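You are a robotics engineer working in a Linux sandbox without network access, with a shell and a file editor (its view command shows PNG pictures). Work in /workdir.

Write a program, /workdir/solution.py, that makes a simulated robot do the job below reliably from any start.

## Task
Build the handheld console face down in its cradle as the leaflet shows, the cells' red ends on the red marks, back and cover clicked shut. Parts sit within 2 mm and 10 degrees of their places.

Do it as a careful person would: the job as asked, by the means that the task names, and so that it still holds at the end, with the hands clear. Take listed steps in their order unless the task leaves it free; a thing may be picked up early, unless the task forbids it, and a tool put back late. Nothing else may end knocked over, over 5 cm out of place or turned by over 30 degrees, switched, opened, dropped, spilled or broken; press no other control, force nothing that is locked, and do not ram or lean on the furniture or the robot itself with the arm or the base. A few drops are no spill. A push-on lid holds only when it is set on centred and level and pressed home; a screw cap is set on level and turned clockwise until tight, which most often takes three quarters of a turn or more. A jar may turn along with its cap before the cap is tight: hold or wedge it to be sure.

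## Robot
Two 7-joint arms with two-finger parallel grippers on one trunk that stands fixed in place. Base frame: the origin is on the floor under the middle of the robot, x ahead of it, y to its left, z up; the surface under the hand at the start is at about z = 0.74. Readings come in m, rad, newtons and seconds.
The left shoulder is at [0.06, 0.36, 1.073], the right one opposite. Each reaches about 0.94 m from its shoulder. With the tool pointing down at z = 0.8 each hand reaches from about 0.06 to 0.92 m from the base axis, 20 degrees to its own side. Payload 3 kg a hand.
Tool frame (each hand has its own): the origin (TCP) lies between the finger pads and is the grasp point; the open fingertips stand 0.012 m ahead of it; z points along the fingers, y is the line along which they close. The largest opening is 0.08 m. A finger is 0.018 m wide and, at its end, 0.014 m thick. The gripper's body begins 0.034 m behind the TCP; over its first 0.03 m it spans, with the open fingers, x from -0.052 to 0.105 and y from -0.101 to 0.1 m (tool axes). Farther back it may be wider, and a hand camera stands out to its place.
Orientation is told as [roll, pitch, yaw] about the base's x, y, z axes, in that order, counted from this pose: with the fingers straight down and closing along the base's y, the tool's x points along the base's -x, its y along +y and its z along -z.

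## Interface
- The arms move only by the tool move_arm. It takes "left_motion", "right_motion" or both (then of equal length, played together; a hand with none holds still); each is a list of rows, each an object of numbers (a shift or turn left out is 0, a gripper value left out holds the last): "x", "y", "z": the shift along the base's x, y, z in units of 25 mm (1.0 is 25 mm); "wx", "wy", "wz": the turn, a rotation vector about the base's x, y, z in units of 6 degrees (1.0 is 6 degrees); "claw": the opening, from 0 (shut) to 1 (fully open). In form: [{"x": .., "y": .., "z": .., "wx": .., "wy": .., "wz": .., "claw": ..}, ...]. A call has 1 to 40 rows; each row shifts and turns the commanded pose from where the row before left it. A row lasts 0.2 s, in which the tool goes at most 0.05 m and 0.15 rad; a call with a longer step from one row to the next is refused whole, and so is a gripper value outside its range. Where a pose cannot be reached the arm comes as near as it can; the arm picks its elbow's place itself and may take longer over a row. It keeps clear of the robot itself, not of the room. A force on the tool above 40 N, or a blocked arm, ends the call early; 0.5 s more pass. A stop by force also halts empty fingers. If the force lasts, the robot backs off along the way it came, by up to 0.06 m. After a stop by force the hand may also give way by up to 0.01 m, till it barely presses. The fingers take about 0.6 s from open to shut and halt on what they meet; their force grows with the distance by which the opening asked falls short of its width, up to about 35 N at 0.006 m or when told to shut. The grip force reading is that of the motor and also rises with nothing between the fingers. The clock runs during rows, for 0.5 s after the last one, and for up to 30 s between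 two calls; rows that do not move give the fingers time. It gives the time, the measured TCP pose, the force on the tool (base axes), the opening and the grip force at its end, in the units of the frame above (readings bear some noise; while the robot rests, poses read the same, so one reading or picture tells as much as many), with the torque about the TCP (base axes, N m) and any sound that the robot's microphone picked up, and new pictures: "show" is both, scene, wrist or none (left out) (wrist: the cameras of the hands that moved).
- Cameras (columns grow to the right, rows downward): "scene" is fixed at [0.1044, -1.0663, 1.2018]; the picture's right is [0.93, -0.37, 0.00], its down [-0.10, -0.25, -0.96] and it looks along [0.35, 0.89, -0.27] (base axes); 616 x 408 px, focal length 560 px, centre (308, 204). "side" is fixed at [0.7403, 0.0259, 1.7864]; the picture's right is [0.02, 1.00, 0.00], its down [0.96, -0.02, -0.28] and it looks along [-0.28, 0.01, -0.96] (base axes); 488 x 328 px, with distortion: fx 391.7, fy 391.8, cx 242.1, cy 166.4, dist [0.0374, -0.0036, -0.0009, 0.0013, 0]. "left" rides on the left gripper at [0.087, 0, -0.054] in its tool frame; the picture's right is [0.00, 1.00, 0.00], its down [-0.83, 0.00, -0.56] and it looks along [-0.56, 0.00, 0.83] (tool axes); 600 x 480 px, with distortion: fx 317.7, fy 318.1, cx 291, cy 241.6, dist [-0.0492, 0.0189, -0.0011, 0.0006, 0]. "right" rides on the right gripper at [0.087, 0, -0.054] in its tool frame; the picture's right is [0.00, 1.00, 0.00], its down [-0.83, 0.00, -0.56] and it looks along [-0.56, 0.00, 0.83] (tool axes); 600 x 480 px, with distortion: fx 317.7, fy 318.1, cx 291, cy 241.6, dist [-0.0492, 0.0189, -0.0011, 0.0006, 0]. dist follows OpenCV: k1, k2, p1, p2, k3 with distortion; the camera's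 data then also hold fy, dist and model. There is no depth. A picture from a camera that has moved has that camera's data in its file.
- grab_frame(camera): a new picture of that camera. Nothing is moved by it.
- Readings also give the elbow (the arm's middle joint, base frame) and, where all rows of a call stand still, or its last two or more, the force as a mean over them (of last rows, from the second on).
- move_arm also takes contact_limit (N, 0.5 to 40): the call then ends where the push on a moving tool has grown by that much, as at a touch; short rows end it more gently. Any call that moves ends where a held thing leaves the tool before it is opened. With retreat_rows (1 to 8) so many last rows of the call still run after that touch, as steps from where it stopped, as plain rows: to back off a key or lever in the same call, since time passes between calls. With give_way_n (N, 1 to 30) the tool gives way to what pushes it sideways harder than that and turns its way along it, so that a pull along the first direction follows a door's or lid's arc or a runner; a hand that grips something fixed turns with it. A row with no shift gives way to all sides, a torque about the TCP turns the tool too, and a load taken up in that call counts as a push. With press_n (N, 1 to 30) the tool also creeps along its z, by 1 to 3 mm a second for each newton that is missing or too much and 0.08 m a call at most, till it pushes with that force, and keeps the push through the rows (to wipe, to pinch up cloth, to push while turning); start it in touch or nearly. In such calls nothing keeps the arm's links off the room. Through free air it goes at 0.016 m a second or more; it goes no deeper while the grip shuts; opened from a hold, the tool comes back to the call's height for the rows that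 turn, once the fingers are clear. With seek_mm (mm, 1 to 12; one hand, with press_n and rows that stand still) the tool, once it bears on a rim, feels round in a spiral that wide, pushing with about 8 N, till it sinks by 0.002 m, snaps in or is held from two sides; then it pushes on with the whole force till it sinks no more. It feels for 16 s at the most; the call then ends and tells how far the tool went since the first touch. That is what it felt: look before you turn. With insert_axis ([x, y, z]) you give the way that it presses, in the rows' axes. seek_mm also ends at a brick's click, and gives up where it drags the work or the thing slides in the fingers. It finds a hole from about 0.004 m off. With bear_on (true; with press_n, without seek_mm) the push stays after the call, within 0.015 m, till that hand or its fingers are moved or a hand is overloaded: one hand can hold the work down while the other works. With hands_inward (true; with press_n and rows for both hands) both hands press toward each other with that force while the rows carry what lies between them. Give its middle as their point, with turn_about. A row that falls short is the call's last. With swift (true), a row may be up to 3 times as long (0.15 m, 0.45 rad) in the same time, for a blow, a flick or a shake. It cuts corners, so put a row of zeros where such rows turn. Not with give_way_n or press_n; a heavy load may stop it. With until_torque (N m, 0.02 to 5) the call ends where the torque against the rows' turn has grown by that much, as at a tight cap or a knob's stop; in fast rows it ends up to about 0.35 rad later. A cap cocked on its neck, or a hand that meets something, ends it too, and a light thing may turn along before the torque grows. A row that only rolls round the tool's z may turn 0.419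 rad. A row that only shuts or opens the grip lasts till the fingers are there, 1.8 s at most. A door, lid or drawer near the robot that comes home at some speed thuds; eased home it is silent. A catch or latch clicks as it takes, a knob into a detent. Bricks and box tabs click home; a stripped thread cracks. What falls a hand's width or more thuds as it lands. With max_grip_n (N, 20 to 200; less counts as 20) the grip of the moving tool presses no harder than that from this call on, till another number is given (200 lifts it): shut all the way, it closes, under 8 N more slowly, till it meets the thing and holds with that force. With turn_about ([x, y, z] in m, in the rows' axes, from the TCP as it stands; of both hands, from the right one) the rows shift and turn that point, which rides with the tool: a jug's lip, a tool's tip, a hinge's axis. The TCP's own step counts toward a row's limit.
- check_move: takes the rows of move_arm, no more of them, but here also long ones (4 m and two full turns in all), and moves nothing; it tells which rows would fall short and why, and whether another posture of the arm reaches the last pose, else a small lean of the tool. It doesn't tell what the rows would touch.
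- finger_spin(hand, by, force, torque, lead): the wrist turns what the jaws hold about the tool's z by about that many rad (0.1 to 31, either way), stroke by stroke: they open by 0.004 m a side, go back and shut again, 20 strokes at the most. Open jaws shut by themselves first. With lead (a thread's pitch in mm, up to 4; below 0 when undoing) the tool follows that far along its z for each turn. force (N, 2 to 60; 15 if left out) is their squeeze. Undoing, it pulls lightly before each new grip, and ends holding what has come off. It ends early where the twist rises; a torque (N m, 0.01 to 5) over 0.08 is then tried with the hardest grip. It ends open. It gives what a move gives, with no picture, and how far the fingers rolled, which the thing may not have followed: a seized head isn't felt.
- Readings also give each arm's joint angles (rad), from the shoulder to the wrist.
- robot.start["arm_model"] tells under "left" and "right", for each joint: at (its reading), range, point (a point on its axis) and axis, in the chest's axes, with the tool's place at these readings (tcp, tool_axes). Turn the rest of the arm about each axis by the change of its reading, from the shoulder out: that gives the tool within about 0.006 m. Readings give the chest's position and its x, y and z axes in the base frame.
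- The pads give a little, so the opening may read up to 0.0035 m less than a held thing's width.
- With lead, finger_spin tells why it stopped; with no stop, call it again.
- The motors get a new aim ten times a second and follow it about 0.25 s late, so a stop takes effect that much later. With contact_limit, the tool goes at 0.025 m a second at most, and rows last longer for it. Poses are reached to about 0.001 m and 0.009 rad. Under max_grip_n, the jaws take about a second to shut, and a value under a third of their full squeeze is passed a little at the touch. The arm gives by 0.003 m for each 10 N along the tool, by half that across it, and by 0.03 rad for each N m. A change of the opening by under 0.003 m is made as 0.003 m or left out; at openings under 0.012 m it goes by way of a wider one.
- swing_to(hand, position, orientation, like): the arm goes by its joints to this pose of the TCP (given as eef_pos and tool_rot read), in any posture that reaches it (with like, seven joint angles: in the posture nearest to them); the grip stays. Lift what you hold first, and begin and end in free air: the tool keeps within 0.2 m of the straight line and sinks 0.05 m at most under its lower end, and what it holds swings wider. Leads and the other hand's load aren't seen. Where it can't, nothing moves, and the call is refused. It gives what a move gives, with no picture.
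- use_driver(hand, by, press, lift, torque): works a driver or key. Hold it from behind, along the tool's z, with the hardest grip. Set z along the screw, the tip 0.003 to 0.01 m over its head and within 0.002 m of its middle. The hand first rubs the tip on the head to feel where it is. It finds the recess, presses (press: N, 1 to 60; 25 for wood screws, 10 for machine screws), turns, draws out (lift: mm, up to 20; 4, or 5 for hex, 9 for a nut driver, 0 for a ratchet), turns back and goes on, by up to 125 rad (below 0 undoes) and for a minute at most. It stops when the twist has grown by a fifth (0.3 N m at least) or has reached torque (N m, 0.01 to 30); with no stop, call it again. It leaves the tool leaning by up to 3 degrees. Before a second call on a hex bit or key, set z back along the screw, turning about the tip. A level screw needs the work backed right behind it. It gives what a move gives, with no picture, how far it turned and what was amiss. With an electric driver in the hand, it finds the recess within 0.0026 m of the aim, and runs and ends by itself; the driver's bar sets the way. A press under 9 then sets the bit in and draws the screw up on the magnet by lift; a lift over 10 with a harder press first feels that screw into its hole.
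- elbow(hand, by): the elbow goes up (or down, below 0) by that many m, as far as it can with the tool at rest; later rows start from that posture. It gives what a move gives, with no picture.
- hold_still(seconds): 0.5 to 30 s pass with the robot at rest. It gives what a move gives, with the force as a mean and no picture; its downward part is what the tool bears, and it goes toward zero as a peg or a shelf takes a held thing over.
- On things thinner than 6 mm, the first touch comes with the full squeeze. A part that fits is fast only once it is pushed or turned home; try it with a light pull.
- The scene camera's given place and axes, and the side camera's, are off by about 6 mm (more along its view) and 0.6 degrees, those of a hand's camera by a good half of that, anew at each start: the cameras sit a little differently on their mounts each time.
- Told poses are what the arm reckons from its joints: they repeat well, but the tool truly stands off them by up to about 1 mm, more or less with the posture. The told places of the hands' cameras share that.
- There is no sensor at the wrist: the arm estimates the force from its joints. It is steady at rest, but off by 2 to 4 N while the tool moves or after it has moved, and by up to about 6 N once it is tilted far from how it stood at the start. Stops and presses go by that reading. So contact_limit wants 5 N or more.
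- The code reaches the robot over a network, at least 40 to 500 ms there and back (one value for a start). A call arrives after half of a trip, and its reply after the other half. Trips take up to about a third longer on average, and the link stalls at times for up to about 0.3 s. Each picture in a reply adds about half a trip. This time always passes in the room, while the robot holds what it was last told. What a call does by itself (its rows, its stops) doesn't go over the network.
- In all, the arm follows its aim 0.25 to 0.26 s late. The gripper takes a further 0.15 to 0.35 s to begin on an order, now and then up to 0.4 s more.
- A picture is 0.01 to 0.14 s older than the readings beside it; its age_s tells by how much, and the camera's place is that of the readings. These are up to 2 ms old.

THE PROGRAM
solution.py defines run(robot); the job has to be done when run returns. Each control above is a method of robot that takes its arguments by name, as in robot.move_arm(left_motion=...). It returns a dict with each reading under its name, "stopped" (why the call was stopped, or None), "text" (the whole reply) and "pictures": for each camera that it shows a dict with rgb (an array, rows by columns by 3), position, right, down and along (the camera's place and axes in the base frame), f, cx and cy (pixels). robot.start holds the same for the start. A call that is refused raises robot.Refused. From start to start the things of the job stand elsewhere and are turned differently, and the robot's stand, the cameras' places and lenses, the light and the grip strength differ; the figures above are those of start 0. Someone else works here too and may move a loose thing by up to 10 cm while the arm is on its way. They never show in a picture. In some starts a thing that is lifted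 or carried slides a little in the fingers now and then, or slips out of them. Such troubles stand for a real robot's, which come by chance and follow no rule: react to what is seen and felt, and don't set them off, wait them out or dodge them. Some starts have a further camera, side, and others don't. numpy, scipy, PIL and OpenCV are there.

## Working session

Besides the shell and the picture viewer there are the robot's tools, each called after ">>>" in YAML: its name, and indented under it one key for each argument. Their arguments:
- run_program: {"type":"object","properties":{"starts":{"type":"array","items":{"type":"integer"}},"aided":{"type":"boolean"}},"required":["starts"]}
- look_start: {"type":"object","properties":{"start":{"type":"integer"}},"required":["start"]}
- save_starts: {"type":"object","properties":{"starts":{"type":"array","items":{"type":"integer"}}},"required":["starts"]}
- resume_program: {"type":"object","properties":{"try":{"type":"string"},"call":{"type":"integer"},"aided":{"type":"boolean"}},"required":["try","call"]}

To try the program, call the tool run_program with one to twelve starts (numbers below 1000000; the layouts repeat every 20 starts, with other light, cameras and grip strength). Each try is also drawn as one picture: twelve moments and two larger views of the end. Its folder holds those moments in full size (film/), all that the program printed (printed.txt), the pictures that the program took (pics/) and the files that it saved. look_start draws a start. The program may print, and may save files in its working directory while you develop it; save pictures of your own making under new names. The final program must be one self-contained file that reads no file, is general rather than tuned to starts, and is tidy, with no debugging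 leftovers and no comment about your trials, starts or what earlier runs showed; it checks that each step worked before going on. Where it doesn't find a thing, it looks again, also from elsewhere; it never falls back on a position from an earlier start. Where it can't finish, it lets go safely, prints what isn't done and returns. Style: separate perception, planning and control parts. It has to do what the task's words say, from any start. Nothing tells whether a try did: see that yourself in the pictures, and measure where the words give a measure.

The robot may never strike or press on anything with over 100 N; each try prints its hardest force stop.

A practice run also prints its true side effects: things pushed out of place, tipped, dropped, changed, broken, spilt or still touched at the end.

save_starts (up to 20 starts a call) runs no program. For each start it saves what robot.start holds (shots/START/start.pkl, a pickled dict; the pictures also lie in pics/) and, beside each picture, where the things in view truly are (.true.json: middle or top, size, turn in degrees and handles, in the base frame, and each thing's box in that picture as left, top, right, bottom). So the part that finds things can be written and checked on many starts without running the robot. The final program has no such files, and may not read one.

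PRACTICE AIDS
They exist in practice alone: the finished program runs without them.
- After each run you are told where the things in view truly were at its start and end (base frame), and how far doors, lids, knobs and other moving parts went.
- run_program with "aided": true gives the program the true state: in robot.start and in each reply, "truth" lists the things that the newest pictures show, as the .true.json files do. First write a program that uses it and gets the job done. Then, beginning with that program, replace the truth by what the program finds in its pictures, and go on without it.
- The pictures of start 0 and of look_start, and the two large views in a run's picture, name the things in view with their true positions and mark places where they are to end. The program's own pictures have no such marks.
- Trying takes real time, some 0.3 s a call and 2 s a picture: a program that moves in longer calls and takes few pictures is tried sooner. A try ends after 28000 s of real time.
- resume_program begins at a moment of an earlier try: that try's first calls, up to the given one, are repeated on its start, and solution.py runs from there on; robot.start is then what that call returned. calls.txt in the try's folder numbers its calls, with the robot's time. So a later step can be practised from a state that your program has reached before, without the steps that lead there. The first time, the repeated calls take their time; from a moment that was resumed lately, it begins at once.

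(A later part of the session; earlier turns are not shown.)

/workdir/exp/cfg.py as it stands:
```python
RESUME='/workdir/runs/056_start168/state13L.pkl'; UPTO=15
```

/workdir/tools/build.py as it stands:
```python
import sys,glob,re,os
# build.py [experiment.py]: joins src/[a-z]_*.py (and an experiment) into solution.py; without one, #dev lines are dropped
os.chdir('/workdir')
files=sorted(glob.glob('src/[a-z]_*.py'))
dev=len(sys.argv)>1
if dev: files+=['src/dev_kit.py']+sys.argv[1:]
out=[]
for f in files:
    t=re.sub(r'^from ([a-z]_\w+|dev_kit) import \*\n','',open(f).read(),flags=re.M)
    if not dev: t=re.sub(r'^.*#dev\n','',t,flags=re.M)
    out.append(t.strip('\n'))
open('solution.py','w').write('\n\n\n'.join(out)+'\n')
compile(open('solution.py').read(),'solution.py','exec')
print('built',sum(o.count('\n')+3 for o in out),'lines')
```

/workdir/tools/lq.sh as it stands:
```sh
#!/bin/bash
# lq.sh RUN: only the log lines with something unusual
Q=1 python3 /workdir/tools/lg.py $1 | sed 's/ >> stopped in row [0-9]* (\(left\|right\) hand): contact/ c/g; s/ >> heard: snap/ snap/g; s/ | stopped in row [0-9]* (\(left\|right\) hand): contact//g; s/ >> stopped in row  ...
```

>>> resume_program:
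  try: "055_start168"
  call: 556
  aided: true

```text
start 168: the program ran to its end; ended at 1661 s after 122 calls; force stops 0; side effects: none; picture: runs/057_start168/film.png
truly, at the start (base frame, m): cross key middle [0.443, -0.073, 0.751], turned -87.0 degrees; round key middle [0.565, 0.132, 0.759], turned -105.0 degrees; round key middle [0.528, -0.02, 0.759], turned 158.0 degrees; start key strip middle [0.48, -0.331, 0.744], turned -41.0 degrees; shoulder key middle [0.428, 0.137, 0.745], turned -82.0 degrees; shoulder key middle [0.585, -0.18, 0.759], turned -172.0 degrees; rubber pad middle [0.622, -0.139, 0.764], turned -90.0 degrees; rubber pad middle [0.622, -0.239, 0.764], turned -90.0 degrees; screen module middle [0.707, -0.149, 0.764], turned -90.0 degrees; loudspeaker middle [0.72, -0.296, 0.758], turned 81.0 degrees; circuit board middle [0.592, 0.271, 0.767], turned -90.0 degrees; back shell middle [0.706, 0.362, 0.765], turned 104.0 degrees; penlight cell middle [0.496, 0.216, 0.766], turned -90.0 degrees; penlight cell middle [0.496, 0.126, 0.766], turned -90.0 degrees; cell cover middle [0.579, 0.41, 0.759], turned -7.0 degrees; phono plug middle [0.599, -0.435, 0.746], turned -90.0 degrees
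truly, at the end (base frame, m): cross key middle [0.641, -0.012, 0.763], turned -90.0 degrees; shoulder key middle [0.676, 0.095, 0.768], turned -90.0 degrees; shoulder key middle [0.675, -0.012, 0.768], turned -90.0 degrees; rubber pad middle [0.641, -0.012, 0.77], turned -89.0 degrees; rubber pad middle [0.642, 0.096, 0.77], turned -89.0 degrees; screen module middle [0.645, 0.042, 0.766], turned -90.0 degrees; circuit board middle [0.637, 0.041, 0.778], turned -90.0 degrees; back shell middle [0.637, 0.042, 0.786], turned -90.0 degrees; penlight cell middle [0.646, 0.042, 0.793], turned -91.0 degrees; penlight cell middle [0.628, 0.042, 0.793], turned 90.0 degrees; cell cover middle [0.637, 0.042, 0.795], turned -90.0 degrees; patch lead middle [0.506, -0.525, 0.743]; patch lead middle [0.505, 0.533, 0.743]; patch lead middle [0.505, -0.456, 0.743]; patch lead middle [0.506, 0.601, 0.743]; monitor plug middle [0.601, -0.505, 0.746], turned -90.0 degrees
15 parts, t 1661.5 setbacks 0
```

```bash
cd /workdir && cat runs/057_start168/log.txt | cut -c1-220
```

```text
1358.7 FAR CELL
1363.4   nothing at [-140.64  176.46    3.57]
1365.5   nothing at [-140.7    84.22    3.57]
1375.0   seen left [-42.7 466.1 -28.4] tilt 33 doubt 1.23 sup 0.10 worth -2.22 n3 TRUE [ 175.5 -329.2   21.3] tilt 114
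1381.6   nothing at [-195.2  -114.65  -10.43]
1405.7   leaflet -0.5 218.5
1410.6   nothing at [-0.  0. 12.]
1426.3   seen right [129.5 134.1  -7.5] tilt 0 doubt 0.76 sup 0.52 worth 3.38 n5 TRUE [-0.4  0.7 -0.7] tilt 114
1433.8   plan restage left w 50 open 59 lean 48>3 yaw 180>180 drop 0.0 tcp [ 6.5  0.  16.9]  
1445.8    refined [-0.23 -0.01 -0.    0.   -0.    0.03] 0.62
1449.4    settle 0 [ 0.32  0.57 -0.22] [-0.08 -0.01  0.08] 0.0 
1451.4    gripped 49.4 of 50.0 20.8
1452.9    lifted [-0.01  0.21 -0.24 -0.16  0.02  0.17] 0.57 49.4
1459.2    down [ 0.46 -0.07  0.57 -0.04 -0.22 -0.27] [-0.3  0.6 -0.5] entry 0.5 drop 0.0
1471.3   seen left [-121.6  -30.2   -5.8] tilt 0 doubt 0.15 sup 0.61 worth 4.47 n3 TRUE [ 0.6  0.3 -0.5] tilt 87
1471.3   plan SEAT left w 50 open 59 lean 0>0 yaw -180>-180 drop 5.6 tcp [ 0.   0.  17.7]  
1477.3    shell [ 0.38  0.   -0.23 -0.01 -0.1  -0.46] 0.42
1481.4    refined [ 0.34 -0.18  0.01 -0.   -0.   -0.24] 0.50
1484.1    settle 0 [ 0.01 -0.33 -0.01] [ 0.23 -0.17  0.16] 0.0 
1486.4    gripped 49.4 of 50.0 20.4
1488.0    lifted [ 0.02  0.42  0.18  0.01 -0.09  0.21] 0.49 49.4
1490.8    hover [-0.06 -0.04 -0.63 -0.25 -0.35  0.2 ] 0.60 49.4
1492.0    settle 1 [-0.04 -0.21 -0.31] [ 0.31 -0.1  -0.31] 1.3 
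1492.8    hover [-0.08 -0.05 -0.6  -0.11 -0.3   0.11] 0.54 49.4
1492.8    down [ 0.03 -0.31  6.73  0.31 -0.1  -0.31] [-0.5  0.3  1. ] entry 6.9 drop 6.9
1503.8    shell [ 0.06  0.43 -0.41  0.01 -0.07 -0.25] 0.56
1503.8   CHECK [-0.42 -0.02  7.18] [0.1 2.4 0.2] 0.50 col 0.96 TRUE [ 1.  -0.4  6.9] tilt 76
1517.4      >> stopped in row 9 (left hand): the force on the tool changed by as much as was asked; the commanded pose now lies on the row's line, as far along as the tool got
1517.4    touched [ 0.01 -0.03  4.43] [0.9 0.6 0.3]
1519.0    pressed 3.8 [ 0.11 -0.23  4.33] [-0.5  1.3  4.1]
1520.5    pressed 5.4 [ 0.31 -0.23  3.43] [1.8 1.9 5.7]
1522.1      >> heard: snap
1522.1    pressed 6.3 [-0.09 -0.13  0.73] [0.9 1.5 6.6]
1523.6    pressed 11.4 [ 0.11 -0.23  0.53] [-2.3  3.6 11.7]
1525.2    pressed 16.2 [ 0.31 -0.23  0.53] [-2.   3.7 16.5]
1535.3    shell [ 0.14  0.48 -0.68 -0.04  0.17 -0.24] 0.57
1535.3   CHECK [0.11 0.32 0.39] [ 1.4 -0.6 -0.7] 0.53 col 0.86 TRUE [-0.2 -0.5  0.2] tilt 73
1535.3 COVER
1546.1   seen left [-59.1 365.3  -8.3] tilt 26 doubt 0.27 sup 0.60 worth 2.14 n3 TRUE [-0.   0.1 -0.4] tilt 26
1546.1   plan restage left w 64 open 73 lean 26>0 yaw -96>-150 drop 0.0 tcp [ 0.   0.  17.2]  
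1556.9    refined [-0.1   0.29  0.02 -0.    0.    0.  ] 0.50
1561.3    settle 0 [ 0.02 -0.18  0.  ] [-0.01 -0.09  0.18] 0.0 
1563.5    gripped 63.8 of 64.0 20.8
1565.0    lifted [-0.14 -0.03 -0.44  0.52  0.09  0.08] 0.55 63.8
1571.7    down [-0.05 -0.37  0.12  0.05 -0.08 -0.2 ] [ 1.1 -0.7  1.2] entry 0.5 drop 0.0
1583.8   seen left [-130.3  -11.3   -6. ] tilt 1 doubt 0.07 sup 0.61 worth 3.39 n3 TRUE [ 0.4  0.5 -0.1] tilt 0
1583.8   plan SEAT left w 44 open 53 lean 1>0 yaw -60>-90 drop 0.0 tcp [ 0.   0.  17.2]  
1589.8    shell [ 0.06  0.86 -0.36 -0.13 -0.12 -0.26] 0.45
1593.9    refined [ 0.05 -0.03 -0.02 -0.    0.    0.  ] 0.48
1596.8    settle 0 [-0.08  0.09 -0.22] [0.44 0.13 0.11] 0.0 
1598.7    gripped 43.3 of 44.0 20.5
1600.2    lifted [-0.07 -0.08 -0.18  0.98 -0.65 -0.18] 0.57 43.3
1603.3    hover [ 0.04 -0.02 -0.   -0.01  0.02  0.02] 0.57 43.3
1612.6    settle 8 [0.24 0.1  0.17] [ 0.28  0.01 -0.1 ] -0.2 
1613.3    hover [ 0.05 -0.02 -0.01 -0.03  0.03  0.07] 0.59 43.3
1616.2    down [ 0.64 -0.48  1.47  0.17 -0.1  -0.05] [-1.4 -1.2  4.1] entry 14.9 drop 1.2
1627.2    shell [ 0.26  0.48 -0.87  0.    0.01 -0.37] 0.64
1627.2   CHECK [ 0.04 -0.08  1.88] [-0.  -1.4 -0.2] 0.42 col 1.00 TRUE [-0.2  0.5  1.4] tilt 0
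1642.5    touched [-0.16 -0.11  1.67] [ 0.8 -0.2  7. ]
1644.1    pressed 9.3 [-0.06 -0.21  1.57] [-0.8  0.5 11. ]
1645.6    pressed 13.3 [-0.06 -0.21  1.47] [-2.6  1.6 15. ]
1647.2      >> heard: snap
1647.2    pressed 16.2 [-0.36 -0.21  0.67] [-5.3  2.6 17.9]
1656.8    shell [-0.03  0.46 -0.79  0.13 -0.08 -0.33] 0.64
1656.8   CHECK [0.16 0.15 0.8 ] [-0.2  1.8 -0.1] 0.44 col 1.00 TRUE [0.1 0.6 0.3] tilt 0
1661.5 peak MB 209
```

View /workdir/runs/057_start168/film.png

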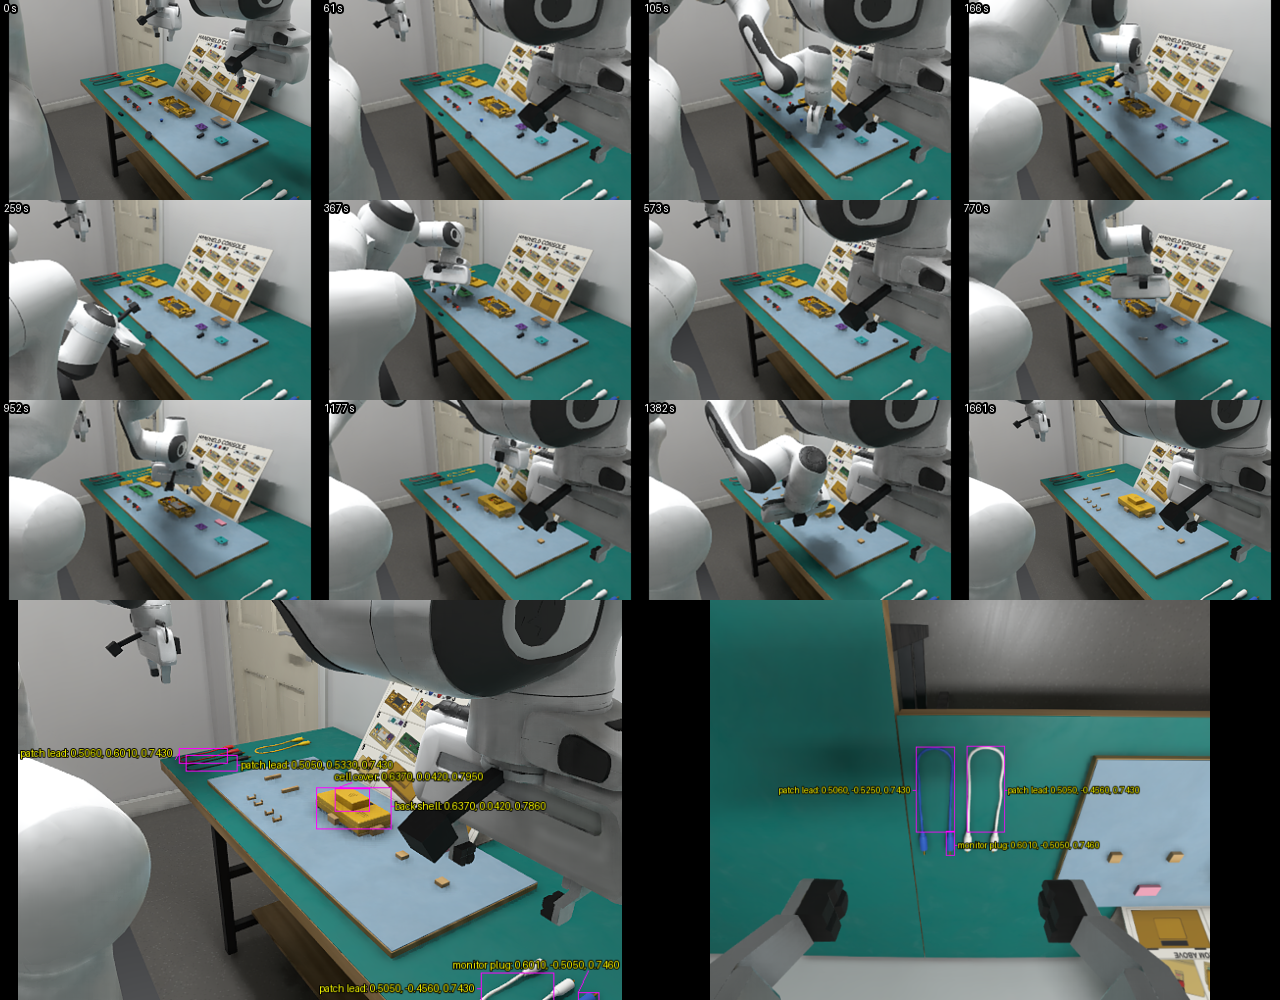

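```bash
cd /workdir && cat tools/mk.sh && bash tools/mk.sh && cat exp/cfg.py
```

```text
#!/bin/bash
# mk.sh [run_dir k [upto [exp]]]: dev build, whole or resumed at part k
cd /workdir
if [ -n "$1" ]; then
 d=$(ls -d runs/$1* | tail -1); echo "RESUME='/workdir/$d/state$2.pkl'; UPTO=${3:-15}" > exp/cfg.py
 python3 - <<P
import pickle
t=pickle.load(open('$d/state$2.pkl','rb'))['t']
print('$d',[l.strip() for l in open('$d/calls.txt') if abs(float(l.split()[1])-t)<0.15])
P
else echo "RESUME=None; UPTO=15" > exp/cfg.py; fi
python3 tools/build.py exp/cfg.py exp/j1.py $4
built 2330 lines
RESUME=None; UPTO=15
```

>>> run_program:
  starts: [181,182,186,188,194,201,202,206,176,177,178,179]
  aided: true

```text
start 181: the program ran to its end; ended at 1451 s after 549 calls; force stops 0; side effects: none; picture: runs/058_start181/film.png
truly, at the start (base frame, m): cross key middle [0.512, -0.396, 0.759], turned -167.0 degrees; round key middle [0.616, -0.04, 0.759], turned 13.0 degrees; round key middle [0.571, -0.392, 0.759], turned 82.0 degrees; start key strip middle [0.607, -0.149, 0.759], turned 141.0 degrees; shoulder key middle [0.599, -0.104, 0.759], turned 80.0 degrees; shoulder key middle [0.57, -0.304, 0.759], turned 51.0 degrees; rubber pad middle [0.672, -0.239, 0.764], turned -90.0 degrees; rubber pad middle [0.672, -0.339, 0.764], turned -90.0 degrees; screen module middle [0.757, -0.249, 0.764], turned -90.0 degrees; loudspeaker middle [0.831, -0.358, 0.744], turned 104.0 degrees; circuit board middle [0.642, 0.171, 0.767], turned -90.0 degrees; back shell middle [0.779, 0.232, 0.765], turned 13.0 degrees; penlight cell middle [0.546, 0.116, 0.766], turned -90.0 degrees; penlight cell middle [0.546, 0.026, 0.766], turned -90.0 degrees; cell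 cover middle [0.517, 0.274, 0.763], turned -117.0 degrees; patch lead middle [0.555, -0.556, 0.743]
truly, at the end (base frame, m): cross key middle [0.692, -0.113, 0.763], turned -179.0 degrees; start key strip middle [0.661, -0.058, 0.763], turned 90.0 degrees; shoulder key middle [0.726, -0.004, 0.768], turned -90.0 degrees; rubber pad middle [0.692, -0.112, 0.77], turned -89.0 degrees; rubber pad middle [0.692, -0.004, 0.77], turned -89.0 degrees; screen module middle [0.696, -0.059, 0.766], turned -90.0 degrees; circuit board middle [0.688, -0.059, 0.778], turned -90.0 degrees; back shell middle [0.688, -0.059, 0.786], turned -90.0 degrees; penlight cell middle [0.679, -0.059, 0.793], turned 90.0 degrees; penlight cell middle [0.697, -0.059, 0.793], turned -90.0 degrees; cell cover middle [0.688, -0.059, 0.795], turned -90.0 degrees; patch lead middle [0.556, 0.501, 0.743]; patch lead middle [0.555, -0.556, 0.743]; patch lead middle [0.555, 0.433, 0.743]; patch lead middle [0.556, -0.625, 0.743]; phono plug middle [0.648, 0.522, 0.746], turned -90.0 degrees
Trying to seat the cover: the part did not go in.
The console is built.
15 parts, t 1451.4 setbacks 1

start 182: the program ran to its end; ended at 1449 s after 570 calls; force stops 0; side effects: none; picture: runs/058_start182/film.png
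truly, at the start (base frame, m): cross key middle [0.676, -0.242, 0.745], turned -102.0 degrees; round key middle [0.54, -0.051, 0.745], turned -125.0 degrees; round key middle [0.582, 0.177, 0.759], turned 89.0 degrees; start key strip middle [0.56, -0.185, 0.759], turned -1.0 degrees; shoulder key middle [0.647, 0.107, 0.759], turned -154.0 degrees; shoulder key middle [0.639, -0.188, 0.759], turned -50.0 degrees; rubber pad middle [0.722, -0.039, 0.764], turned -90.0 degrees; rubber pad middle [0.722, -0.139, 0.764], turned -90.0 degrees; screen module middle [0.807, -0.049, 0.764], turned -90.0 degrees; loudspeaker middle [0.859, -0.094, 0.758], turned -139.0 degrees; circuit board middle [0.692, 0.371, 0.767], turned -90.0 degrees; back shell middle [0.825, 0.454, 0.765], turned 81.0 degrees; penlight cell middle [0.596, 0.316, 0.766], turned -90.0 degrees; penlight cell middle [0.596, 0.226, 0.766], turned -90.0 degrees; cell cover middle [0.561, 0.424, 0.763], turned 63.0 degrees; patch lead middle [0.605, -0.356, 0.743]
truly, at the end (base frame, m): cross key middle [0.742, 0.087, 0.763], turned -89.0 degrees; start key strip middle [0.71, 0.141, 0.763], turned 90.0 degrees; shoulder key middle [0.776, 0.196, 0.768], turned -89.0 degrees; shoulder key middle [0.776, 0.087, 0.768], turned -90.0 degrees; rubber pad middle [0.741, 0.087, 0.77], turned -88.0 degrees; rubber pad middle [0.742, 0.195, 0.77], turned -88.0 degrees; screen module middle [0.746, 0.141, 0.766], turned -90.0 degrees; loudspeaker middle [0.713, 0.196, 0.767], turned -146.0 degrees; circuit board middle [0.737, 0.141, 0.778], turned -90.0 degrees; back shell middle [0.737, 0.141, 0.786], turned -90.0 degrees; penlight cell middle [0.728, 0.141, 0.793], turned 91.0 degrees; penlight cell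 middle [0.747, 0.141, 0.793], turned -90.0 degrees; cell cover middle [0.737, 0.141, 0.795], turned 90.0 degrees; patch lead middle [0.606, -0.425, 0.743]; patch lead middle [0.605, 0.633, 0.743]; patch lead middle [0.605, -0.356, 0.743]
Trying to seat the near cell: the part did not go in.
The console is built.
15 parts, t 1448.9 setbacks 1

start 186: the program ran to its end; ended at 1428 s after 584 calls; force stops 0; side effects: none; picture: runs/058_start186/film.png
truly, at the start (base frame, m): cross key middle [0.405, -0.055, 0.759], turned 115.0 degrees; round key middle [0.475, 0.189, 0.759], turned -98.0 degrees; round key middle [0.45, 0.114, 0.759], turned -173.0 degrees; start key strip middle [0.51, 0.026, 0.759], turned 131.0 degrees; shoulder key middle [0.477, -0.186, 0.759], turned -123.0 degrees; shoulder key middle [0.476, -0.289, 0.745], turned -178.0 degrees; rubber pad middle [0.572, -0.089, 0.764], turned -90.0 degrees; rubber pad middle [0.572, -0.189, 0.764], turned -90.0 degrees; screen module middle [0.657, -0.099, 0.764], turned -90.0 degrees; loudspeaker middle [0.736, -0.239, 0.748], turned -104.0 degrees; circuit board middle [0.542, 0.321, 0.767], turned -90.0 degrees; back shell middle [0.647, 0.321, 0.765], turned -90.0 degrees; penlight cell middle [0.446, 0.266, 0.766], turned -90.0 degrees; penlight cell middle [0.446, 0.176, 0.766], turned -90.0 degrees; cell cover middle [0.485, 0.45, 0.763], turned -138.0 degrees; front shell middle [0.587, 0.091, 0.77], turned -90.0 degrees
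truly, at the end (base frame, m): cross key middle [0.591, 0.037, 0.763], turned 90.0 degrees; start key strip middle [0.561, 0.091, 0.763], turned 90.0 degrees; shoulder key middle [0.626, 0.145, 0.768], turned -91.0 degrees; shoulder key middle [0.626, 0.037, 0.768], turned -90.0 degrees; rubber pad middle [0.592, 0.037, 0.77], turned -88.0 degrees; rubber pad middle [0.592, 0.145, 0.77], turned -89.0 degrees; screen module middle [0.596, 0.091, 0.766], turned -90.0 degrees; loudspeaker middle [0.563, 0.146, 0.767], turned -170.0 degrees; circuit board middle [0.588, 0.091, 0.778], turned -90.0 degrees; back shell middle [0.588, 0.091, 0.786], turned -90.0 degrees; penlight cell middle [0.597, 0.091, 0.793], turned -90.0 degrees; penlight cell middle [0.579, 0.091, 0.793], turned 89.0 degrees; cell cover middle [0.588, 0.091, 0.795], turned -90.0 degrees; patch lead middle [0.455, -0.475, 0.743]; patch lead middle [0.455, 0.583, 0.743]; patch lead middle [0.455, -0.406, 0.743]
Trying to seat the loudspeaker: the part slipped out of the fingers.
Trying to seat the back shell: the part has slid in the fingers.
Trying to seat the near cell: the part has slid in the fingers.
The console is built.
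15 parts, t 1428.2 setbacks 3

start 188: the program ran to its end; ended at 1685 s after 632 calls; force stops 0; side effects: none; picture: runs/058_start188/film.png
truly, at the start (base frame, m): cross key middle [0.443, -0.073, 0.751], turned -87.0 degrees; round key middle [0.565, 0.132, 0.759], turned -105.0 degrees; round key middle [0.528, -0.02, 0.759], turned 158.0 degrees; start key strip middle [0.48, -0.331, 0.744], turned -41.0 degrees; shoulder key middle [0.428, 0.137, 0.745], turned -82.0 degrees; shoulder key middle [0.585, -0.18, 0.759], turned -172.0 degrees; rubber pad middle [0.622, -0.139, 0.764], turned -90.0 degrees; rubber pad middle [0.622, -0.239, 0.764], turned -90.0 degrees; screen module middle [0.707, -0.149, 0.764], turned -90.0 degrees; loudspeaker middle [0.72, -0.296, 0.758], turned 81.0 degrees; circuit board middle [0.592, 0.271, 0.767], turned -90.0 degrees; back shell middle [0.706, 0.362, 0.765], turned 104.0 degrees; penlight cell middle [0.496, 0.216, 0.766], turned -90.0 degrees; penlight cell middle [0.496, 0.126, 0.766], turned -90.0 degrees; cell cover middle [0.579, 0.41, 0.759], turned -7.0 degrees; patch lead middle [0.505, -0.456, 0.743]
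truly, at the end (base frame, m): cross key middle [0.641, -0.013, 0.763], turned -90.0 degrees; shoulder key middle [0.676, 0.095, 0.768], turned -90.0 degrees; rubber pad middle [0.642, -0.013, 0.77], turned -88.0 degrees; rubber pad middle [0.642, 0.095, 0.77], turned -88.0 degrees; screen module middle [0.645, 0.041, 0.766], turned -89.0 degrees; loudspeaker middle [0.613, 0.096, 0.767], turned 117.0 degrees; circuit board middle [0.637, 0.041, 0.778], turned -90.0 degrees; back shell middle [0.637, 0.041, 0.786], turned -90.0 degrees; penlight cell middle [0.629, 0.041, 0.793], turned 90.0 degrees; penlight cell middle [0.646, 0.041, 0.793], turned -89.0 degrees; cell cover middle [0.637, 0.041, 0.795], turned -90.0 degrees; patch lead middle [0.506, -0.525, 0.743]; patch lead middle [0.505, 0.533, 0.743]; patch lead middle [0.505, -0.456, 0.743]; patch lead middle [0.506, 0.601, 0.743]; monitor plug middle [0.601, -0.505, 0.746], turned -90.0 degrees
Trying to seat the screen: the part has slid in the fingers.
Trying to seat the cover: the place is taken.
Trying to seat the cover: the part slipped out of the fingers.
The console is built.
15 parts, t 1684.6 setbacks 3

start 194: the program ran to its end; ended at 1377 s after 520 calls; force stops 0; side effects: none; picture: runs/058_start194/film.png
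truly, at the start (base frame, m): cross key middle [0.491, 0.132, 0.759], turned 118.0 degrees; round key middle [0.411, -0.172, 0.759], turned -88.0 degrees; round key middle [0.434, -0.009, 0.759], turned -100.0 degrees; start key strip middle [0.486, -0.334, 0.744], turned 177.0 degrees; shoulder key middle [0.48, -0.05, 0.759], turned 93.0 degrees; shoulder key middle [0.413, 0.067, 0.759], turned 27.0 degrees; rubber pad middle [0.572, -0.139, 0.764], turned -90.0 degrees; rubber pad middle [0.572, -0.239, 0.764], turned -90.0 degrees; screen module middle [0.657, -0.149, 0.764], turned -90.0 degrees; loudspeaker middle [0.691, -0.262, 0.758], turned -69.0 degrees; circuit board middle [0.542, 0.271, 0.767], turned -90.0 degrees; back shell middle [0.636, 0.336, 0.765], turned -97.0 degrees; penlight cell middle [0.446, 0.216, 0.766], turned -90.0 degrees; penlight cell middle [0.446, 0.126, 0.766], turned -90.0 degrees; cell cover middle [0.395, 0.288, 0.761], turned 152.0 degrees; phono plug middle [0.549, -0.435, 0.746], turned -90.0 degrees
truly, at the end (base frame, m): cross key middle [0.591, -0.014, 0.763], turned -180.0 degrees; round key middle [0.586, 0.086, 0.763], turned -102.0 degrees; start key strip middle [0.56, 0.04, 0.763], turned -90.0 degrees; shoulder key middle [0.626, -0.013, 0.768], turned -90.0 degrees; shoulder key middle [0.626, 0.095, 0.768], turned -90.0 degrees; rubber pad middle [0.591, -0.014, 0.77], turned -89.0 degrees; rubber pad middle [0.592, 0.094, 0.77], turned -89.0 degrees; screen module middle [0.596, 0.04, 0.766], turned -90.0 degrees; loudspeaker middle [0.563, 0.095, 0.767], turned -37.0 degrees; circuit board middle [0.588, 0.04, 0.778], turned -90.0 degrees; back shell middle [0.588, 0.041, 0.786], turned -90.0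 degrees; penlight cell middle [0.597, 0.041, 0.793], turned -90.0 degrees; penlight cell middle [0.579, 0.041, 0.793], turned 90.0 degrees; cell cover middle [0.588, 0.041, 0.795], turned 90.0 degrees; patch lead middle [0.456, -0.525, 0.743]; patch lead middle [0.455, 0.533, 0.743]
The console is built.
15 parts, t 1376.8 setbacks 0

start 201: the program ran to its end; ended at 1429 s after 543 calls; force stops 0; side effects: none; picture: runs/058_start201/film.png
truly, at the start (base frame, m): cross key middle [0.512, -0.396, 0.759], turned -167.0 degrees; round key middle [0.616, -0.04, 0.759], turned 13.0 degrees; round key middle [0.571, -0.392, 0.759], turned 82.0 degrees; start key strip middle [0.607, -0.149, 0.759], turned 141.0 degrees; shoulder key middle [0.599, -0.104, 0.759], turned 80.0 degrees; shoulder key middle [0.57, -0.304, 0.759], turned 51.0 degrees; rubber pad middle [0.672, -0.239, 0.764], turned -90.0 degrees; rubber pad middle [0.672, -0.339, 0.764], turned -90.0 degrees; screen module middle [0.757, -0.249, 0.764], turned -90.0 degrees; loudspeaker middle [0.831, -0.358, 0.744], turned 104.0 degrees; circuit board middle [0.642, 0.171, 0.767], turned -90.0 degrees; back shell middle [0.779, 0.232, 0.765], turned 13.0 degrees; penlight cell middle [0.546, 0.116, 0.766], turned -90.0 degrees; penlight cell middle [0.546, 0.026, 0.766], turned -90.0 degrees; cell cover middle [0.517, 0.274, 0.763], turned -117.0 degrees; patch lead middle [0.555, -0.556, 0.743]
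truly, at the end (base frame, m): cross key middle [0.691, -0.113, 0.763], turned -179.0 degrees; start key strip middle [0.66, -0.059, 0.763], turned 91.0 degrees; shoulder key middle [0.726, -0.113, 0.768], turned -90.0 degrees; shoulder key middle [0.726, -0.005, 0.768], turned -90.0 degrees; rubber pad middle [0.691, -0.113, 0.77], turned -88.0 degrees; rubber pad middle [0.691, -0.005, 0.77], turned -88.0 degrees; screen module middle [0.695, -0.059, 0.766], turned -90.0 degrees; circuit board middle [0.687, -0.059, 0.778], turned -90.0 degrees; back shell middle [0.687, -0.059, 0.786], turned -90.0 degrees; penlight cell middle [0.678, -0.059, 0.793], turned 90.0 degrees; penlight cell middle [0.696, -0.059, 0.793], turned -90.0 degrees; cell cover middle [0.687, -0.059, 0.795], turned -90.0 degrees; patch lead middle [0.556, 0.501, 0.743]; patch lead middle [0.555, -0.556, 0.743]; patch lead middle [0.555, 0.433, 0.743]; patch lead middle [0.556, -0.625, 0.743]
Trying to seat the left shoulder key: the part slipped out of the fingers.
Trying to seat the left shoulder key: the part has slid in the fingers.
The console is built.
15 parts, t 1428.5 setbacks 2

start 202: the program ran to its end; ended at 1359 s after 544 calls; force stops 0; side effects: none; picture: runs/058_start202/film.png
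truly, at the start (base frame, m): cross key middle [0.676, -0.242, 0.745], turned -102.0 degrees; round key middle [0.54, -0.051, 0.745], turned -125.0 degrees; round key middle [0.582, 0.177, 0.759], turned 89.0 degrees; start key strip middle [0.56, -0.185, 0.759], turned -1.0 degrees; shoulder key middle [0.647, 0.107, 0.759], turned -154.0 degrees; shoulder key middle [0.639, -0.188, 0.759], turned -50.0 degrees; rubber pad middle [0.722, -0.039, 0.764], turned -90.0 degrees; rubber pad middle [0.722, -0.139, 0.764], turned -90.0 degrees; screen module middle [0.807, -0.049, 0.764], turned -90.0 degrees; loudspeaker middle [0.859, -0.094, 0.758], turned -139.0 degrees; circuit board middle [0.692, 0.371, 0.767], turned -90.0 degrees; back shell middle [0.825, 0.454, 0.765], turned 81.0 degrees; penlight cell middle [0.596, 0.316, 0.766], turned -90.0 degrees; penlight cell middle [0.596, 0.226, 0.766], turned -90.0 degrees; cell cover middle [0.561, 0.424, 0.763], turned 63.0 degrees; front shell middle [0.737, 0.141, 0.77], turned -90.0 degrees
truly, at the end (base frame, m): cross key middle [0.741, 0.086, 0.763], turned -91.0 degrees; start key strip middle [0.71, 0.141, 0.763], turned 90.0 degrees; shoulder key middle [0.776, 0.195, 0.768], turned -90.0 degrees; shoulder key middle [0.776, 0.086, 0.768], turned -89.0 degrees; rubber pad middle [0.741, 0.087, 0.77], turned -89.0 degrees; rubber pad middle [0.742, 0.195, 0.77], turned -88.0 degrees; screen module middle [0.746, 0.14, 0.766], turned -91.0 degrees; loudspeaker middle [0.713, 0.197, 0.767], turned -112.0 degrees; circuit board middle [0.738, 0.141, 0.778], turned -90.0 degrees; back shell middle [0.737, 0.141, 0.786], turned -90.0 degrees; penlight cell middle [0.728, 0.141, 0.793], turned 90.0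 degrees; penlight cell middle [0.746, 0.141, 0.793], turned -90.0 degrees; cell cover middle [0.737, 0.141, 0.795], turned 90.0 degrees; patch lead middle [0.606, -0.425, 0.743]; patch lead middle [0.605, 0.633, 0.743]; patch lead middle [0.605, -0.356, 0.743]
Trying to seat the screen: the part slipped out of the fingers.
The console is built.
15 parts, t 1359.2 setbacks 1

start 206: the program ran to its end; ended at 1925 s after 658 calls; force stops 0; side effects: none; picture: runs/058_start206/film.png
truly, at the start (base frame, m): cross key middle [0.405, -0.055, 0.759], turned 115.0 degrees; round key middle [0.475, 0.189, 0.759], turned -98.0 degrees; round key middle [0.45, 0.114, 0.759], turned -173.0 degrees; start key strip middle [0.51, 0.026, 0.759], turned 131.0 degrees; shoulder key middle [0.477, -0.186, 0.759], turned -123.0 degrees; shoulder key middle [0.476, -0.289, 0.745], turned -178.0 degrees; rubber pad middle [0.572, -0.089, 0.764], turned -90.0 degrees; rubber pad middle [0.572, -0.189, 0.764], turned -90.0 degrees; screen module middle [0.657, -0.099, 0.764], turned -90.0 degrees; loudspeaker middle [0.736, -0.239, 0.748], turned -104.0 degrees; circuit board middle [0.542, 0.321, 0.767], turned -90.0 degrees; back shell middle [0.647, 0.321, 0.765], turned -90.0 degrees; penlight cell middle [0.446, 0.266, 0.766], turned -90.0 degrees; penlight cell middle [0.446, 0.176, 0.766], turned -90.0 degrees; cell cover middle [0.485, 0.45, 0.763], turned -138.0 degrees; phono plug middle [0.548, -0.385, 0.746], turned -90.0 degrees
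truly, at the end (base frame, m): cross key middle [0.592, 0.037, 0.763], turned 90.0 degrees; start key strip middle [0.561, 0.092, 0.763], turned 90.0 degrees; shoulder key middle [0.627, 0.038, 0.768], turned -90.0 degrees; shoulder key middle [0.626, 0.146, 0.768], turned -89.0 degrees; rubber pad middle [0.592, 0.037, 0.77], turned -90.0 degrees; rubber pad middle [0.592, 0.146, 0.77], turned -89.0 degrees; screen module middle [0.596, 0.092, 0.766], turned -90.0 degrees; loudspeaker middle [0.563, 0.147, 0.767], turned -77.0 degrees; circuit board middle [0.588, 0.092, 0.778], turned -89.0 degrees; back shell middle [0.588, 0.091, 0.786], turned -90.0 degrees; penlight cell middle [0.597, 0.091, 0.793], turned -89.0 degrees; penlight cell middle [0.579, 0.091, 0.793], turned 90.0 degrees; cell cover middle [0.588, 0.091, 0.795], turned -90.0 degrees; patch lead middle [0.455, -0.475, 0.743]; patch lead middle [0.455, 0.583, 0.743]; patch lead middle [0.455, -0.406, 0.743]
Trying to seat the right shoulder key: the part slipped out of the fingers.
The console is built.
15 parts, t 1925.0 setbacks 1

start 176: the program ran to its end; ended at 1273 s after 525 calls; force stops 0; side effects: none; picture: runs/058_start176/film.png
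truly, at the start (base frame, m): cross key middle [0.571, -0.296, 0.759], turned -28.0 degrees; round key middle [0.624, -0.191, 0.759], turned 133.0 degrees; round key middle [0.553, 0.01, 0.759], turned 123.0 degrees; start key strip middle [0.663, -0.207, 0.759], turned -117.0 degrees; shoulder key middle [0.659, 0.023, 0.759], turned -72.0 degrees; shoulder key middle [0.626, -0.056, 0.759], turned -82.0 degrees; rubber pad middle [0.722, -0.139, 0.764], turned -90.0 degrees; rubber pad middle [0.722, -0.239, 0.764], turned -90.0 degrees; screen module middle [0.807, -0.149, 0.764], turned -90.0 degrees; loudspeaker middle [0.813, -0.329, 0.744], turned 14.0 degrees; circuit board middle [0.692, 0.271, 0.767], turned -90.0 degrees; back shell middle [0.821, 0.326, 0.765], turned -4.0 degrees; penlight cell middle [0.596, 0.216, 0.766], turned -90.0 degrees; penlight cell middle [0.596, 0.126, 0.766], turned -90.0 degrees; cell cover middle [0.678, 0.396, 0.763], turned 35.0 degrees; patch lead middle [0.605, -0.456, 0.743]
truly, at the end (base frame, m): cross key middle [0.742, -0.013, 0.763], turned 0.0 degrees; start key strip middle [0.71, 0.041, 0.763], turned -89.0 degrees; shoulder key middle [0.776, 0.095, 0.768], turned -90.0 degrees; shoulder key middle [0.776, -0.014, 0.768], turned -90.0 degrees; rubber pad middle [0.742, -0.013, 0.77], turned -89.0 degrees; rubber pad middle [0.742, 0.095, 0.77], turned -89.0 degrees; screen module middle [0.746, 0.041, 0.766], turned -90.0 degrees; loudspeaker middle [0.713, 0.096, 0.767], turned 134.0 degrees; circuit board middle [0.738, 0.041, 0.778], turned -90.0 degrees; back shell middle [0.738, 0.041, 0.786], turned -90.0 degrees; penlight cell middle [0.729, 0.041, 0.793], turned 90.0 degrees; penlight cell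 middle [0.747, 0.041, 0.793], turned -90.0 degrees; cell cover middle [0.738, 0.041, 0.795], turned 90.0 degrees; patch lead middle [0.605, 0.533, 0.743]; patch lead middle [0.605, -0.525, 0.743]; patch lead middle [0.605, -0.456, 0.743]
Trying to seat the right shoulder key: the part did not go in.
The console is built.
15 parts, t 1272.5 setbacks 1

start 177: the program ran to its end; ended at 1169 s after 481 calls; force stops 0; side effects: none; picture: runs/058_start177/film.png
truly, at the start (base frame, m): cross key middle [0.506, -0.028, 0.759], turned 140.0 degrees; round key middle [0.465, 0.309, 0.759], turned -32.0 degrees; round key middle [0.459, 0.279, 0.759], turned 55.0 degrees; start key strip middle [0.509, -0.21, 0.759], turned -57.0 degrees; shoulder key middle [0.512, 0.124, 0.759], turned -46.0 degrees; shoulder key middle [0.435, -0.275, 0.744], turned 175.0 degrees; rubber pad middle [0.622, -0.089, 0.764], turned -90.0 degrees; rubber pad middle [0.622, -0.189, 0.764], turned -90.0 degrees; screen module middle [0.707, -0.099, 0.764], turned -90.0 degrees; loudspeaker middle [0.623, -0.265, 0.758], turned 52.0 degrees; circuit board middle [0.592, 0.321, 0.767], turned -90.0 degrees; back shell middle [0.697, 0.321, 0.765], turned -90.0 degrees; penlight cell middle [0.496, 0.266, 0.766], turned -90.0 degrees; penlight cell middle [0.496, 0.176, 0.766], turned -90.0 degrees; cell cover middle [0.473, 0.365, 0.763], turned 167.0 degrees; phono plug middle [0.599, -0.385, 0.746], turned -90.0 degrees
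truly, at the end (base frame, m): cross key middle [0.641, 0.037, 0.763], turned 179.0 degrees; start key strip middle [0.61, 0.09, 0.763], turned -90.0 degrees; shoulder key middle [0.676, 0.037, 0.768], turned -89.0 degrees; shoulder key middle [0.676, 0.145, 0.768], turned -89.0 degrees; rubber pad middle [0.641, 0.036, 0.77], turned -89.0 degrees; rubber pad middle [0.642, 0.145, 0.77], turned -88.0 degrees; screen module middle [0.646, 0.09, 0.766], turned -90.0 degrees; loudspeaker middle [0.613, 0.145, 0.767], turned 79.0 degrees; circuit board middle [0.637, 0.09, 0.778], turned -90.0 degrees; back shell middle [0.637, 0.091, 0.786], turned -90.0 degrees; penlight cell middle [0.647, 0.091, 0.793], turned -90.0 degrees; penlight cell middle [0.629, 0.091, 0.793], turned 90.0 degrees; cell cover middle [0.637, 0.091, 0.795], turned 90.0 degrees; patch lead middle [0.506, -0.475, 0.743]; patch lead middle [0.505, -0.406, 0.743]; monitor plug middle [0.601, -0.497, 0.746], turned -90.0 degrees
Trying to seat the left shoulder key: the part slipped out of the fingers.
The console is built.
15 parts, t 1169.2 setbacks 1

start 178: the program ran to its end; ended at 1611 s after 604 calls; force stops 0; side effects: none; picture: runs/058_start178/film.png
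truly, at the start (base frame, m): cross key middle [0.445, -0.191, 0.752], turned -2.0 degrees; round key middle [0.565, -0.127, 0.759], turned -167.0 degrees; round key middle [0.466, -0.264, 0.759], turned 93.0 degrees; start key strip middle [0.526, -0.222, 0.759], turned 150.0 degrees; shoulder key middle [0.438, -0.079, 0.748], turned 173.0 degrees; shoulder key middle [0.534, -0.259, 0.759], turned -32.0 degrees; rubber pad middle [0.622, -0.089, 0.764], turned -90.0 degrees; rubber pad middle [0.622, -0.189, 0.764], turned -90.0 degrees; screen module middle [0.707, -0.099, 0.764], turned -90.0 degrees; loudspeaker middle [0.65, -0.286, 0.748], turned 171.0 degrees; circuit board middle [0.592, 0.321, 0.767], turned -90.0 degrees; back shell middle [0.736, 0.409, 0.765], turned 58.0 degrees; penlight cell middle [0.496, 0.266, 0.766], turned -90.0 degrees; penlight cell middle [0.496, 0.176, 0.766], turned -90.0 degrees; cell cover middle [0.443, 0.449, 0.756], turned -126.0 degrees; front shell middle [0.637, 0.091, 0.77], turned -90.0 degrees
truly, at the end (base frame, m): cross key middle [0.641, 0.037, 0.763], turned 0.0 degrees; start key strip middle [0.61, 0.092, 0.763], turned 89.0 degrees; shoulder key middle [0.676, 0.037, 0.768], turned -89.0 degrees; shoulder key middle [0.676, 0.145, 0.768], turned -90.0 degrees; rubber pad middle [0.642, 0.038, 0.77], turned -89.0 degrees; rubber pad middle [0.642, 0.146, 0.77], turned -89.0 degrees; screen module middle [0.645, 0.091, 0.766], turned -90.0 degrees; circuit board middle [0.637, 0.091, 0.778], turned -90.0 degrees; back shell middle [0.638, 0.092, 0.786], turned -90.0 degrees; penlight cell middle [0.629, 0.092, 0.793], turned 90.0 degrees; cell cover middle [0.638, 0.092, 0.795], turned -90.0 degrees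; patch lead middle [0.506, -0.475, 0.743]; patch lead middle [0.505, 0.583, 0.743]; patch lead middle [0.505, -0.406, 0.743]; patch lead middle [0.506, 0.651, 0.743]; monitor plug middle [0.601, -0.497, 0.746], turned -90.0 degrees
Trying to seat the cross key: the fingers met something on their way down.
Trying to seat the cover: the place is taken.
The console is built.
15 parts, t 1610.6 setbacks 2

start 179: the program ran to its end; ended at 1366 s after 488 calls; force stops 0; side effects: none; picture: runs/058_start179/film.png
truly, at the start (base frame, m): cross key middle [0.481, -0.192, 0.759], turned -146.0 degrees; round key middle [0.467, 0.064, 0.759], turned 150.0 degrees; round key middle [0.563, -0.166, 0.759], turned -40.0 degrees; start key strip middle [0.568, -0.059, 0.759], turned -118.0 degrees; shoulder key middle [0.579, -0.275, 0.759], turned -3.0 degrees; shoulder key middle [0.512, -0.364, 0.759], turned 88.0 degrees; rubber pad middle [0.622, -0.239, 0.764], turned -90.0 degrees; rubber pad middle [0.622, -0.339, 0.764], turned -90.0 degrees; screen module middle [0.707, -0.249, 0.764], turned -90.0 degrees; loudspeaker middle [0.617, -0.174, 0.758], turned -154.0 degrees; circuit board middle [0.592, 0.171, 0.767], turned -90.0 degrees; back shell middle [0.697, 0.171, 0.765], turned -90.0 degrees; penlight cell middle [0.496, 0.116, 0.766], turned -90.0 degrees; penlight cell middle [0.496, 0.026, 0.766], turned -90.0 degrees; cell cover middle [0.451, 0.281, 0.762], turned 138.0 degrees; phono plug middle [0.599, -0.535, 0.746], turned -90.0 degrees
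truly, at the end (base frame, m): cross key middle [0.641, -0.113, 0.763], turned 179.0 degrees; round key middle [0.649, 0.003, 0.763], turned 128.0 degrees; round key middle [0.636, -0.013, 0.763], turned -34.0 degrees; start key strip middle [0.61, -0.059, 0.763], turned -90.0 degrees; shoulder key middle [0.675, -0.113, 0.768], turned -90.0 degrees; shoulder key middle [0.676, -0.005, 0.768], turned -90.0 degrees; rubber pad middle [0.641, -0.113, 0.77], turned -90.0 degrees; rubber pad middle [0.642, -0.005, 0.77], turned -89.0 degrees; screen module middle [0.645, -0.059, 0.766], turned -90.0 degrees; loudspeaker middle [0.613, -0.004, 0.767], turned -135.0 degrees; circuit board middle [0.638, -0.059, 0.778], turned -90.0 degrees; back shell middle [0.637, -0.059, 0.786], turned -90.0 degrees; penlight cell middle [0.628, -0.059, 0.793], turned 89.0 degrees; penlight cell middle [0.646, -0.059, 0.793], turned -90.0 degrees; cell cover middle [0.637, -0.059, 0.795], turned 90.0 degrees; patch lead middle [0.506, 0.501, 0.743]
Trying to seat the cover: the place is taken.
The console is built.
15 parts, t 1365.8 setbacks 1
```

```bash
cd /workdir && bash tools/lq.sh 058 150 | head -120
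```

```text
== 058_start176
 [leaflet -0.5 218.5]
375.6 RIGHT SHO: SEATR 5>5 d0.4 c [SETBACK the part did not go in] SEATR 5>5 d0.4 ok
== 058_start177
 [leaflet 14.5 216.5]
296.7 LEFT SHOU: seen(-202,-361,-15 t94 s0.68 w4.0) restR 10>51 d0.0 seen(-112,-197,-6 t0 s0.41 w1.9) SEATL 0>0 d4.0 LEFT_TOOL [SETBACK the part slipp
== 058_start178
 [leaflet 0.0 219.0]
253.2 CROSS KEY: seen(-101,-344,-1 t90 s0.20 w-0.7) seen(-199,-174,-10 t90 s0.13 w-1.8) seen(-186,-282,-8 t66 s0.32 w-0.3) seen(-136,184,8 t49 s0.12 w
1442.5 COVER: seen(-192,355,-12 t18 s0.62 w3.1) restL 18>0 d0.0 [SETBACK the place is taken] seen(-192,355,-12 t20 s0.68 w3.6) restL 20>0 d0.0 SEATL 0
== 058_start179
 [leaflet 1.0 218.0]
1191.7 COVER: seen(-183,340,-7 t20 s0.63 w3.6) restL 20>0 d0.0 [SETBACK the place is taken] seen(-184,340,-8 t19 s0.61 w3.5) restL 19>0 d0.0 SEATL 0>0
== 058_start181
 [leaflet -37.5 215.5]
602.7 LOUDSPEAK: seen(143,-300,-13 t180 s0.62 w3.1) restR 18>48 d0.0 NOBOX seen(-121,-57,4 t115 s0.47 w1.5) restR 32>45 d0.4 SEATR 0>0 d5.7 ok
1291.3 COVER: SEATL 0>0 d0.0 c c [SETBACK the part did not go in] SEATL 0>0 d0.0 ok c snap CHECK(-0.1,0.2,1.1|-1,3,-0|0.32)
== 058_start182
 [leaflet 1.0 219.0]
571.5 LOUDSPEAK: restR 24>24 d0.0 tight SEATL 0>0 d5.7 ok
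1124.5 NEAR CELL: SEATL 0>0 d5.6 HOVER[-0.58, -0.11, 0.04, -0.08, 0.66, 0.66, 0.56] c [SETBACK the part did not go in] SEATL 0>0 d5.6 CHECK(-0.1,0.4,7
== 058_start186
 [leaflet 0.5 218.5]
523.6 LOUDSPEAK: seen(150,-326,-11 t114 s0.60 w2.9) restR 31>45 d0.4 LEFT_TOOL [SETBACK the part slipped out of the fingers] seen(164,-329,-12 t180 s0
751.6 TEAL PAD: seen(-15,-278,-20 t26 s0.00 w-1.5) [leaflet 0.5 218.5] [nothing at [ 0.4  -0.39 12.14]] SEATR 0>0 d6.0 ok
962.3 BACK SHEL: SEATL 0>0 d0.0 HOVER[1.42, 0.05, 2.74, -0.18, 0.28, 0.18, 0.39] c [SETBACK the part has slid in the fingers] SEATL 1>0 d0.0 ok snap o
1106.2 NEAR CELL: SEATL 0>0 d5.6 HOVER[0.09, 0.07, 0.88, -0.44, 0.77, 0.36, 0.51] c [SETBACK the part has slid in the fingers] SEATL 0>0 d5.6 CHECK(0.
== 058_start188
 [leaflet 1.0 219.0]
439.7 RIGHT SHO: seen(-209,95,-10 t180 s0.49 w2.7) restR 24>51 d0.0 seen(-134,-16,-2 t93 s0.48 w1.7) restR 21>48 d0.0 seen(-136,-18,-2 t91 s0.52 w2.4)
675.7 START KEY: seen(-152,-369,-17 t86 s0.45 w1.2) rescR 8>8 d0.0 tight LIFT[-0.0, 0.01, 3.68, -0.02, -0.03, 0.01, 0.05] seen(-115,-207,-3 t74 s0.41 
897.6 SCREEN: SEATR 0>0 d3.1 HOVER[0.79, -0.0, 2.06, -0.24, -1.48, -0.27, 0.42] [SETBACK the part has slid in the fingers] SEATR 0>0 d3.1 ok
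1528.4 COVER: seen(-58,365,-9 t24 s0.53 w2.1) restL 24>0 d0.0 [SETBACK the place is taken] seen(-58,365,-9 t25 s0.59 w2.6) restL 25>0 d0.0 LEFT_TOOL [
== 058_start194
 [leaflet 0.5 218.5]
== 058_start201
 [leaflet -38.0 215.0]
316.3 LEFT SHOU: seen(-88,-45,-20 t0 s0.00 w0.3) restR 0>0 d0.0 c SEATR 0>0 d4.0 LEFT_TOOL [SETBACK the part slipped out of the fingers] SEATR 0>0 d4.
651.5 LOUDSPEAK: seen(143,-300,-12 t180 s0.63 w3.7) restR 24>42 d0.5 NOBOX seen(-118,-64,3 t115 s0.47 w1.4) restR 49>30 d0.0 SEATR 0>0 d5.7 ok
1253.5 FAR CELL: SEATL 0>0 d5.6 CHECK(-0.3,0.2,7.1|0,-1,1|0.52) [SHORT left [698.11 -58.45 813.4 ] [ 1.94  0.35  3.65 -0.06 -0.11  0.1 ] 78 [0.719, 1.
== 058_start202
 [leaflet 0.5 218.5]
532.1 LOUDSPEAK: restR 18>18 d0.0 NOBOX SEATL 0>0 d5.7 ok
669.3 SCREEN: restR 6>6 d0.0 LEFT_TOOL [SETBACK the part slipped out of the fingers] restR 6>6 d0.0 SEATL 0>0 d3.1 ok
== 058_start206
 [leaflet -0.5 218.5]
340.2 LEFT SHOU: seen(-112,-380,-7 t180 s0.48 w2.5) restR 48>30 d0.9 seen(-106,-154,0 t90 s0.49 w1.9) restR 36>39 d0.6 seen(-111,-140,5 t180 s0.42 w1.
686.7 RIGHT SHO: seen(-109,-277,-6 t0 s0.31 w1.3) [nothing at [-71.64 -60.51   1.  ]] seen(-141,182,9 t90 s0.26 w-0.9) seen(-138,93,14 t136 s0.33 w-0.
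Traceback (most recent call last):
  File "/workdir/tools/lg.py", line 14, in <module>
    elif s.startswith('plan'): w=s.split(); cur+=' '+w[1][:4]+w[2][0].upper()+' '+w[8]+' d'+w[12]+(' NOBOX' if 'nobox' in s else ' tight' if 'tight' in s else '')
                                                                                            ~^^^^
IndexError: list index out of range
```

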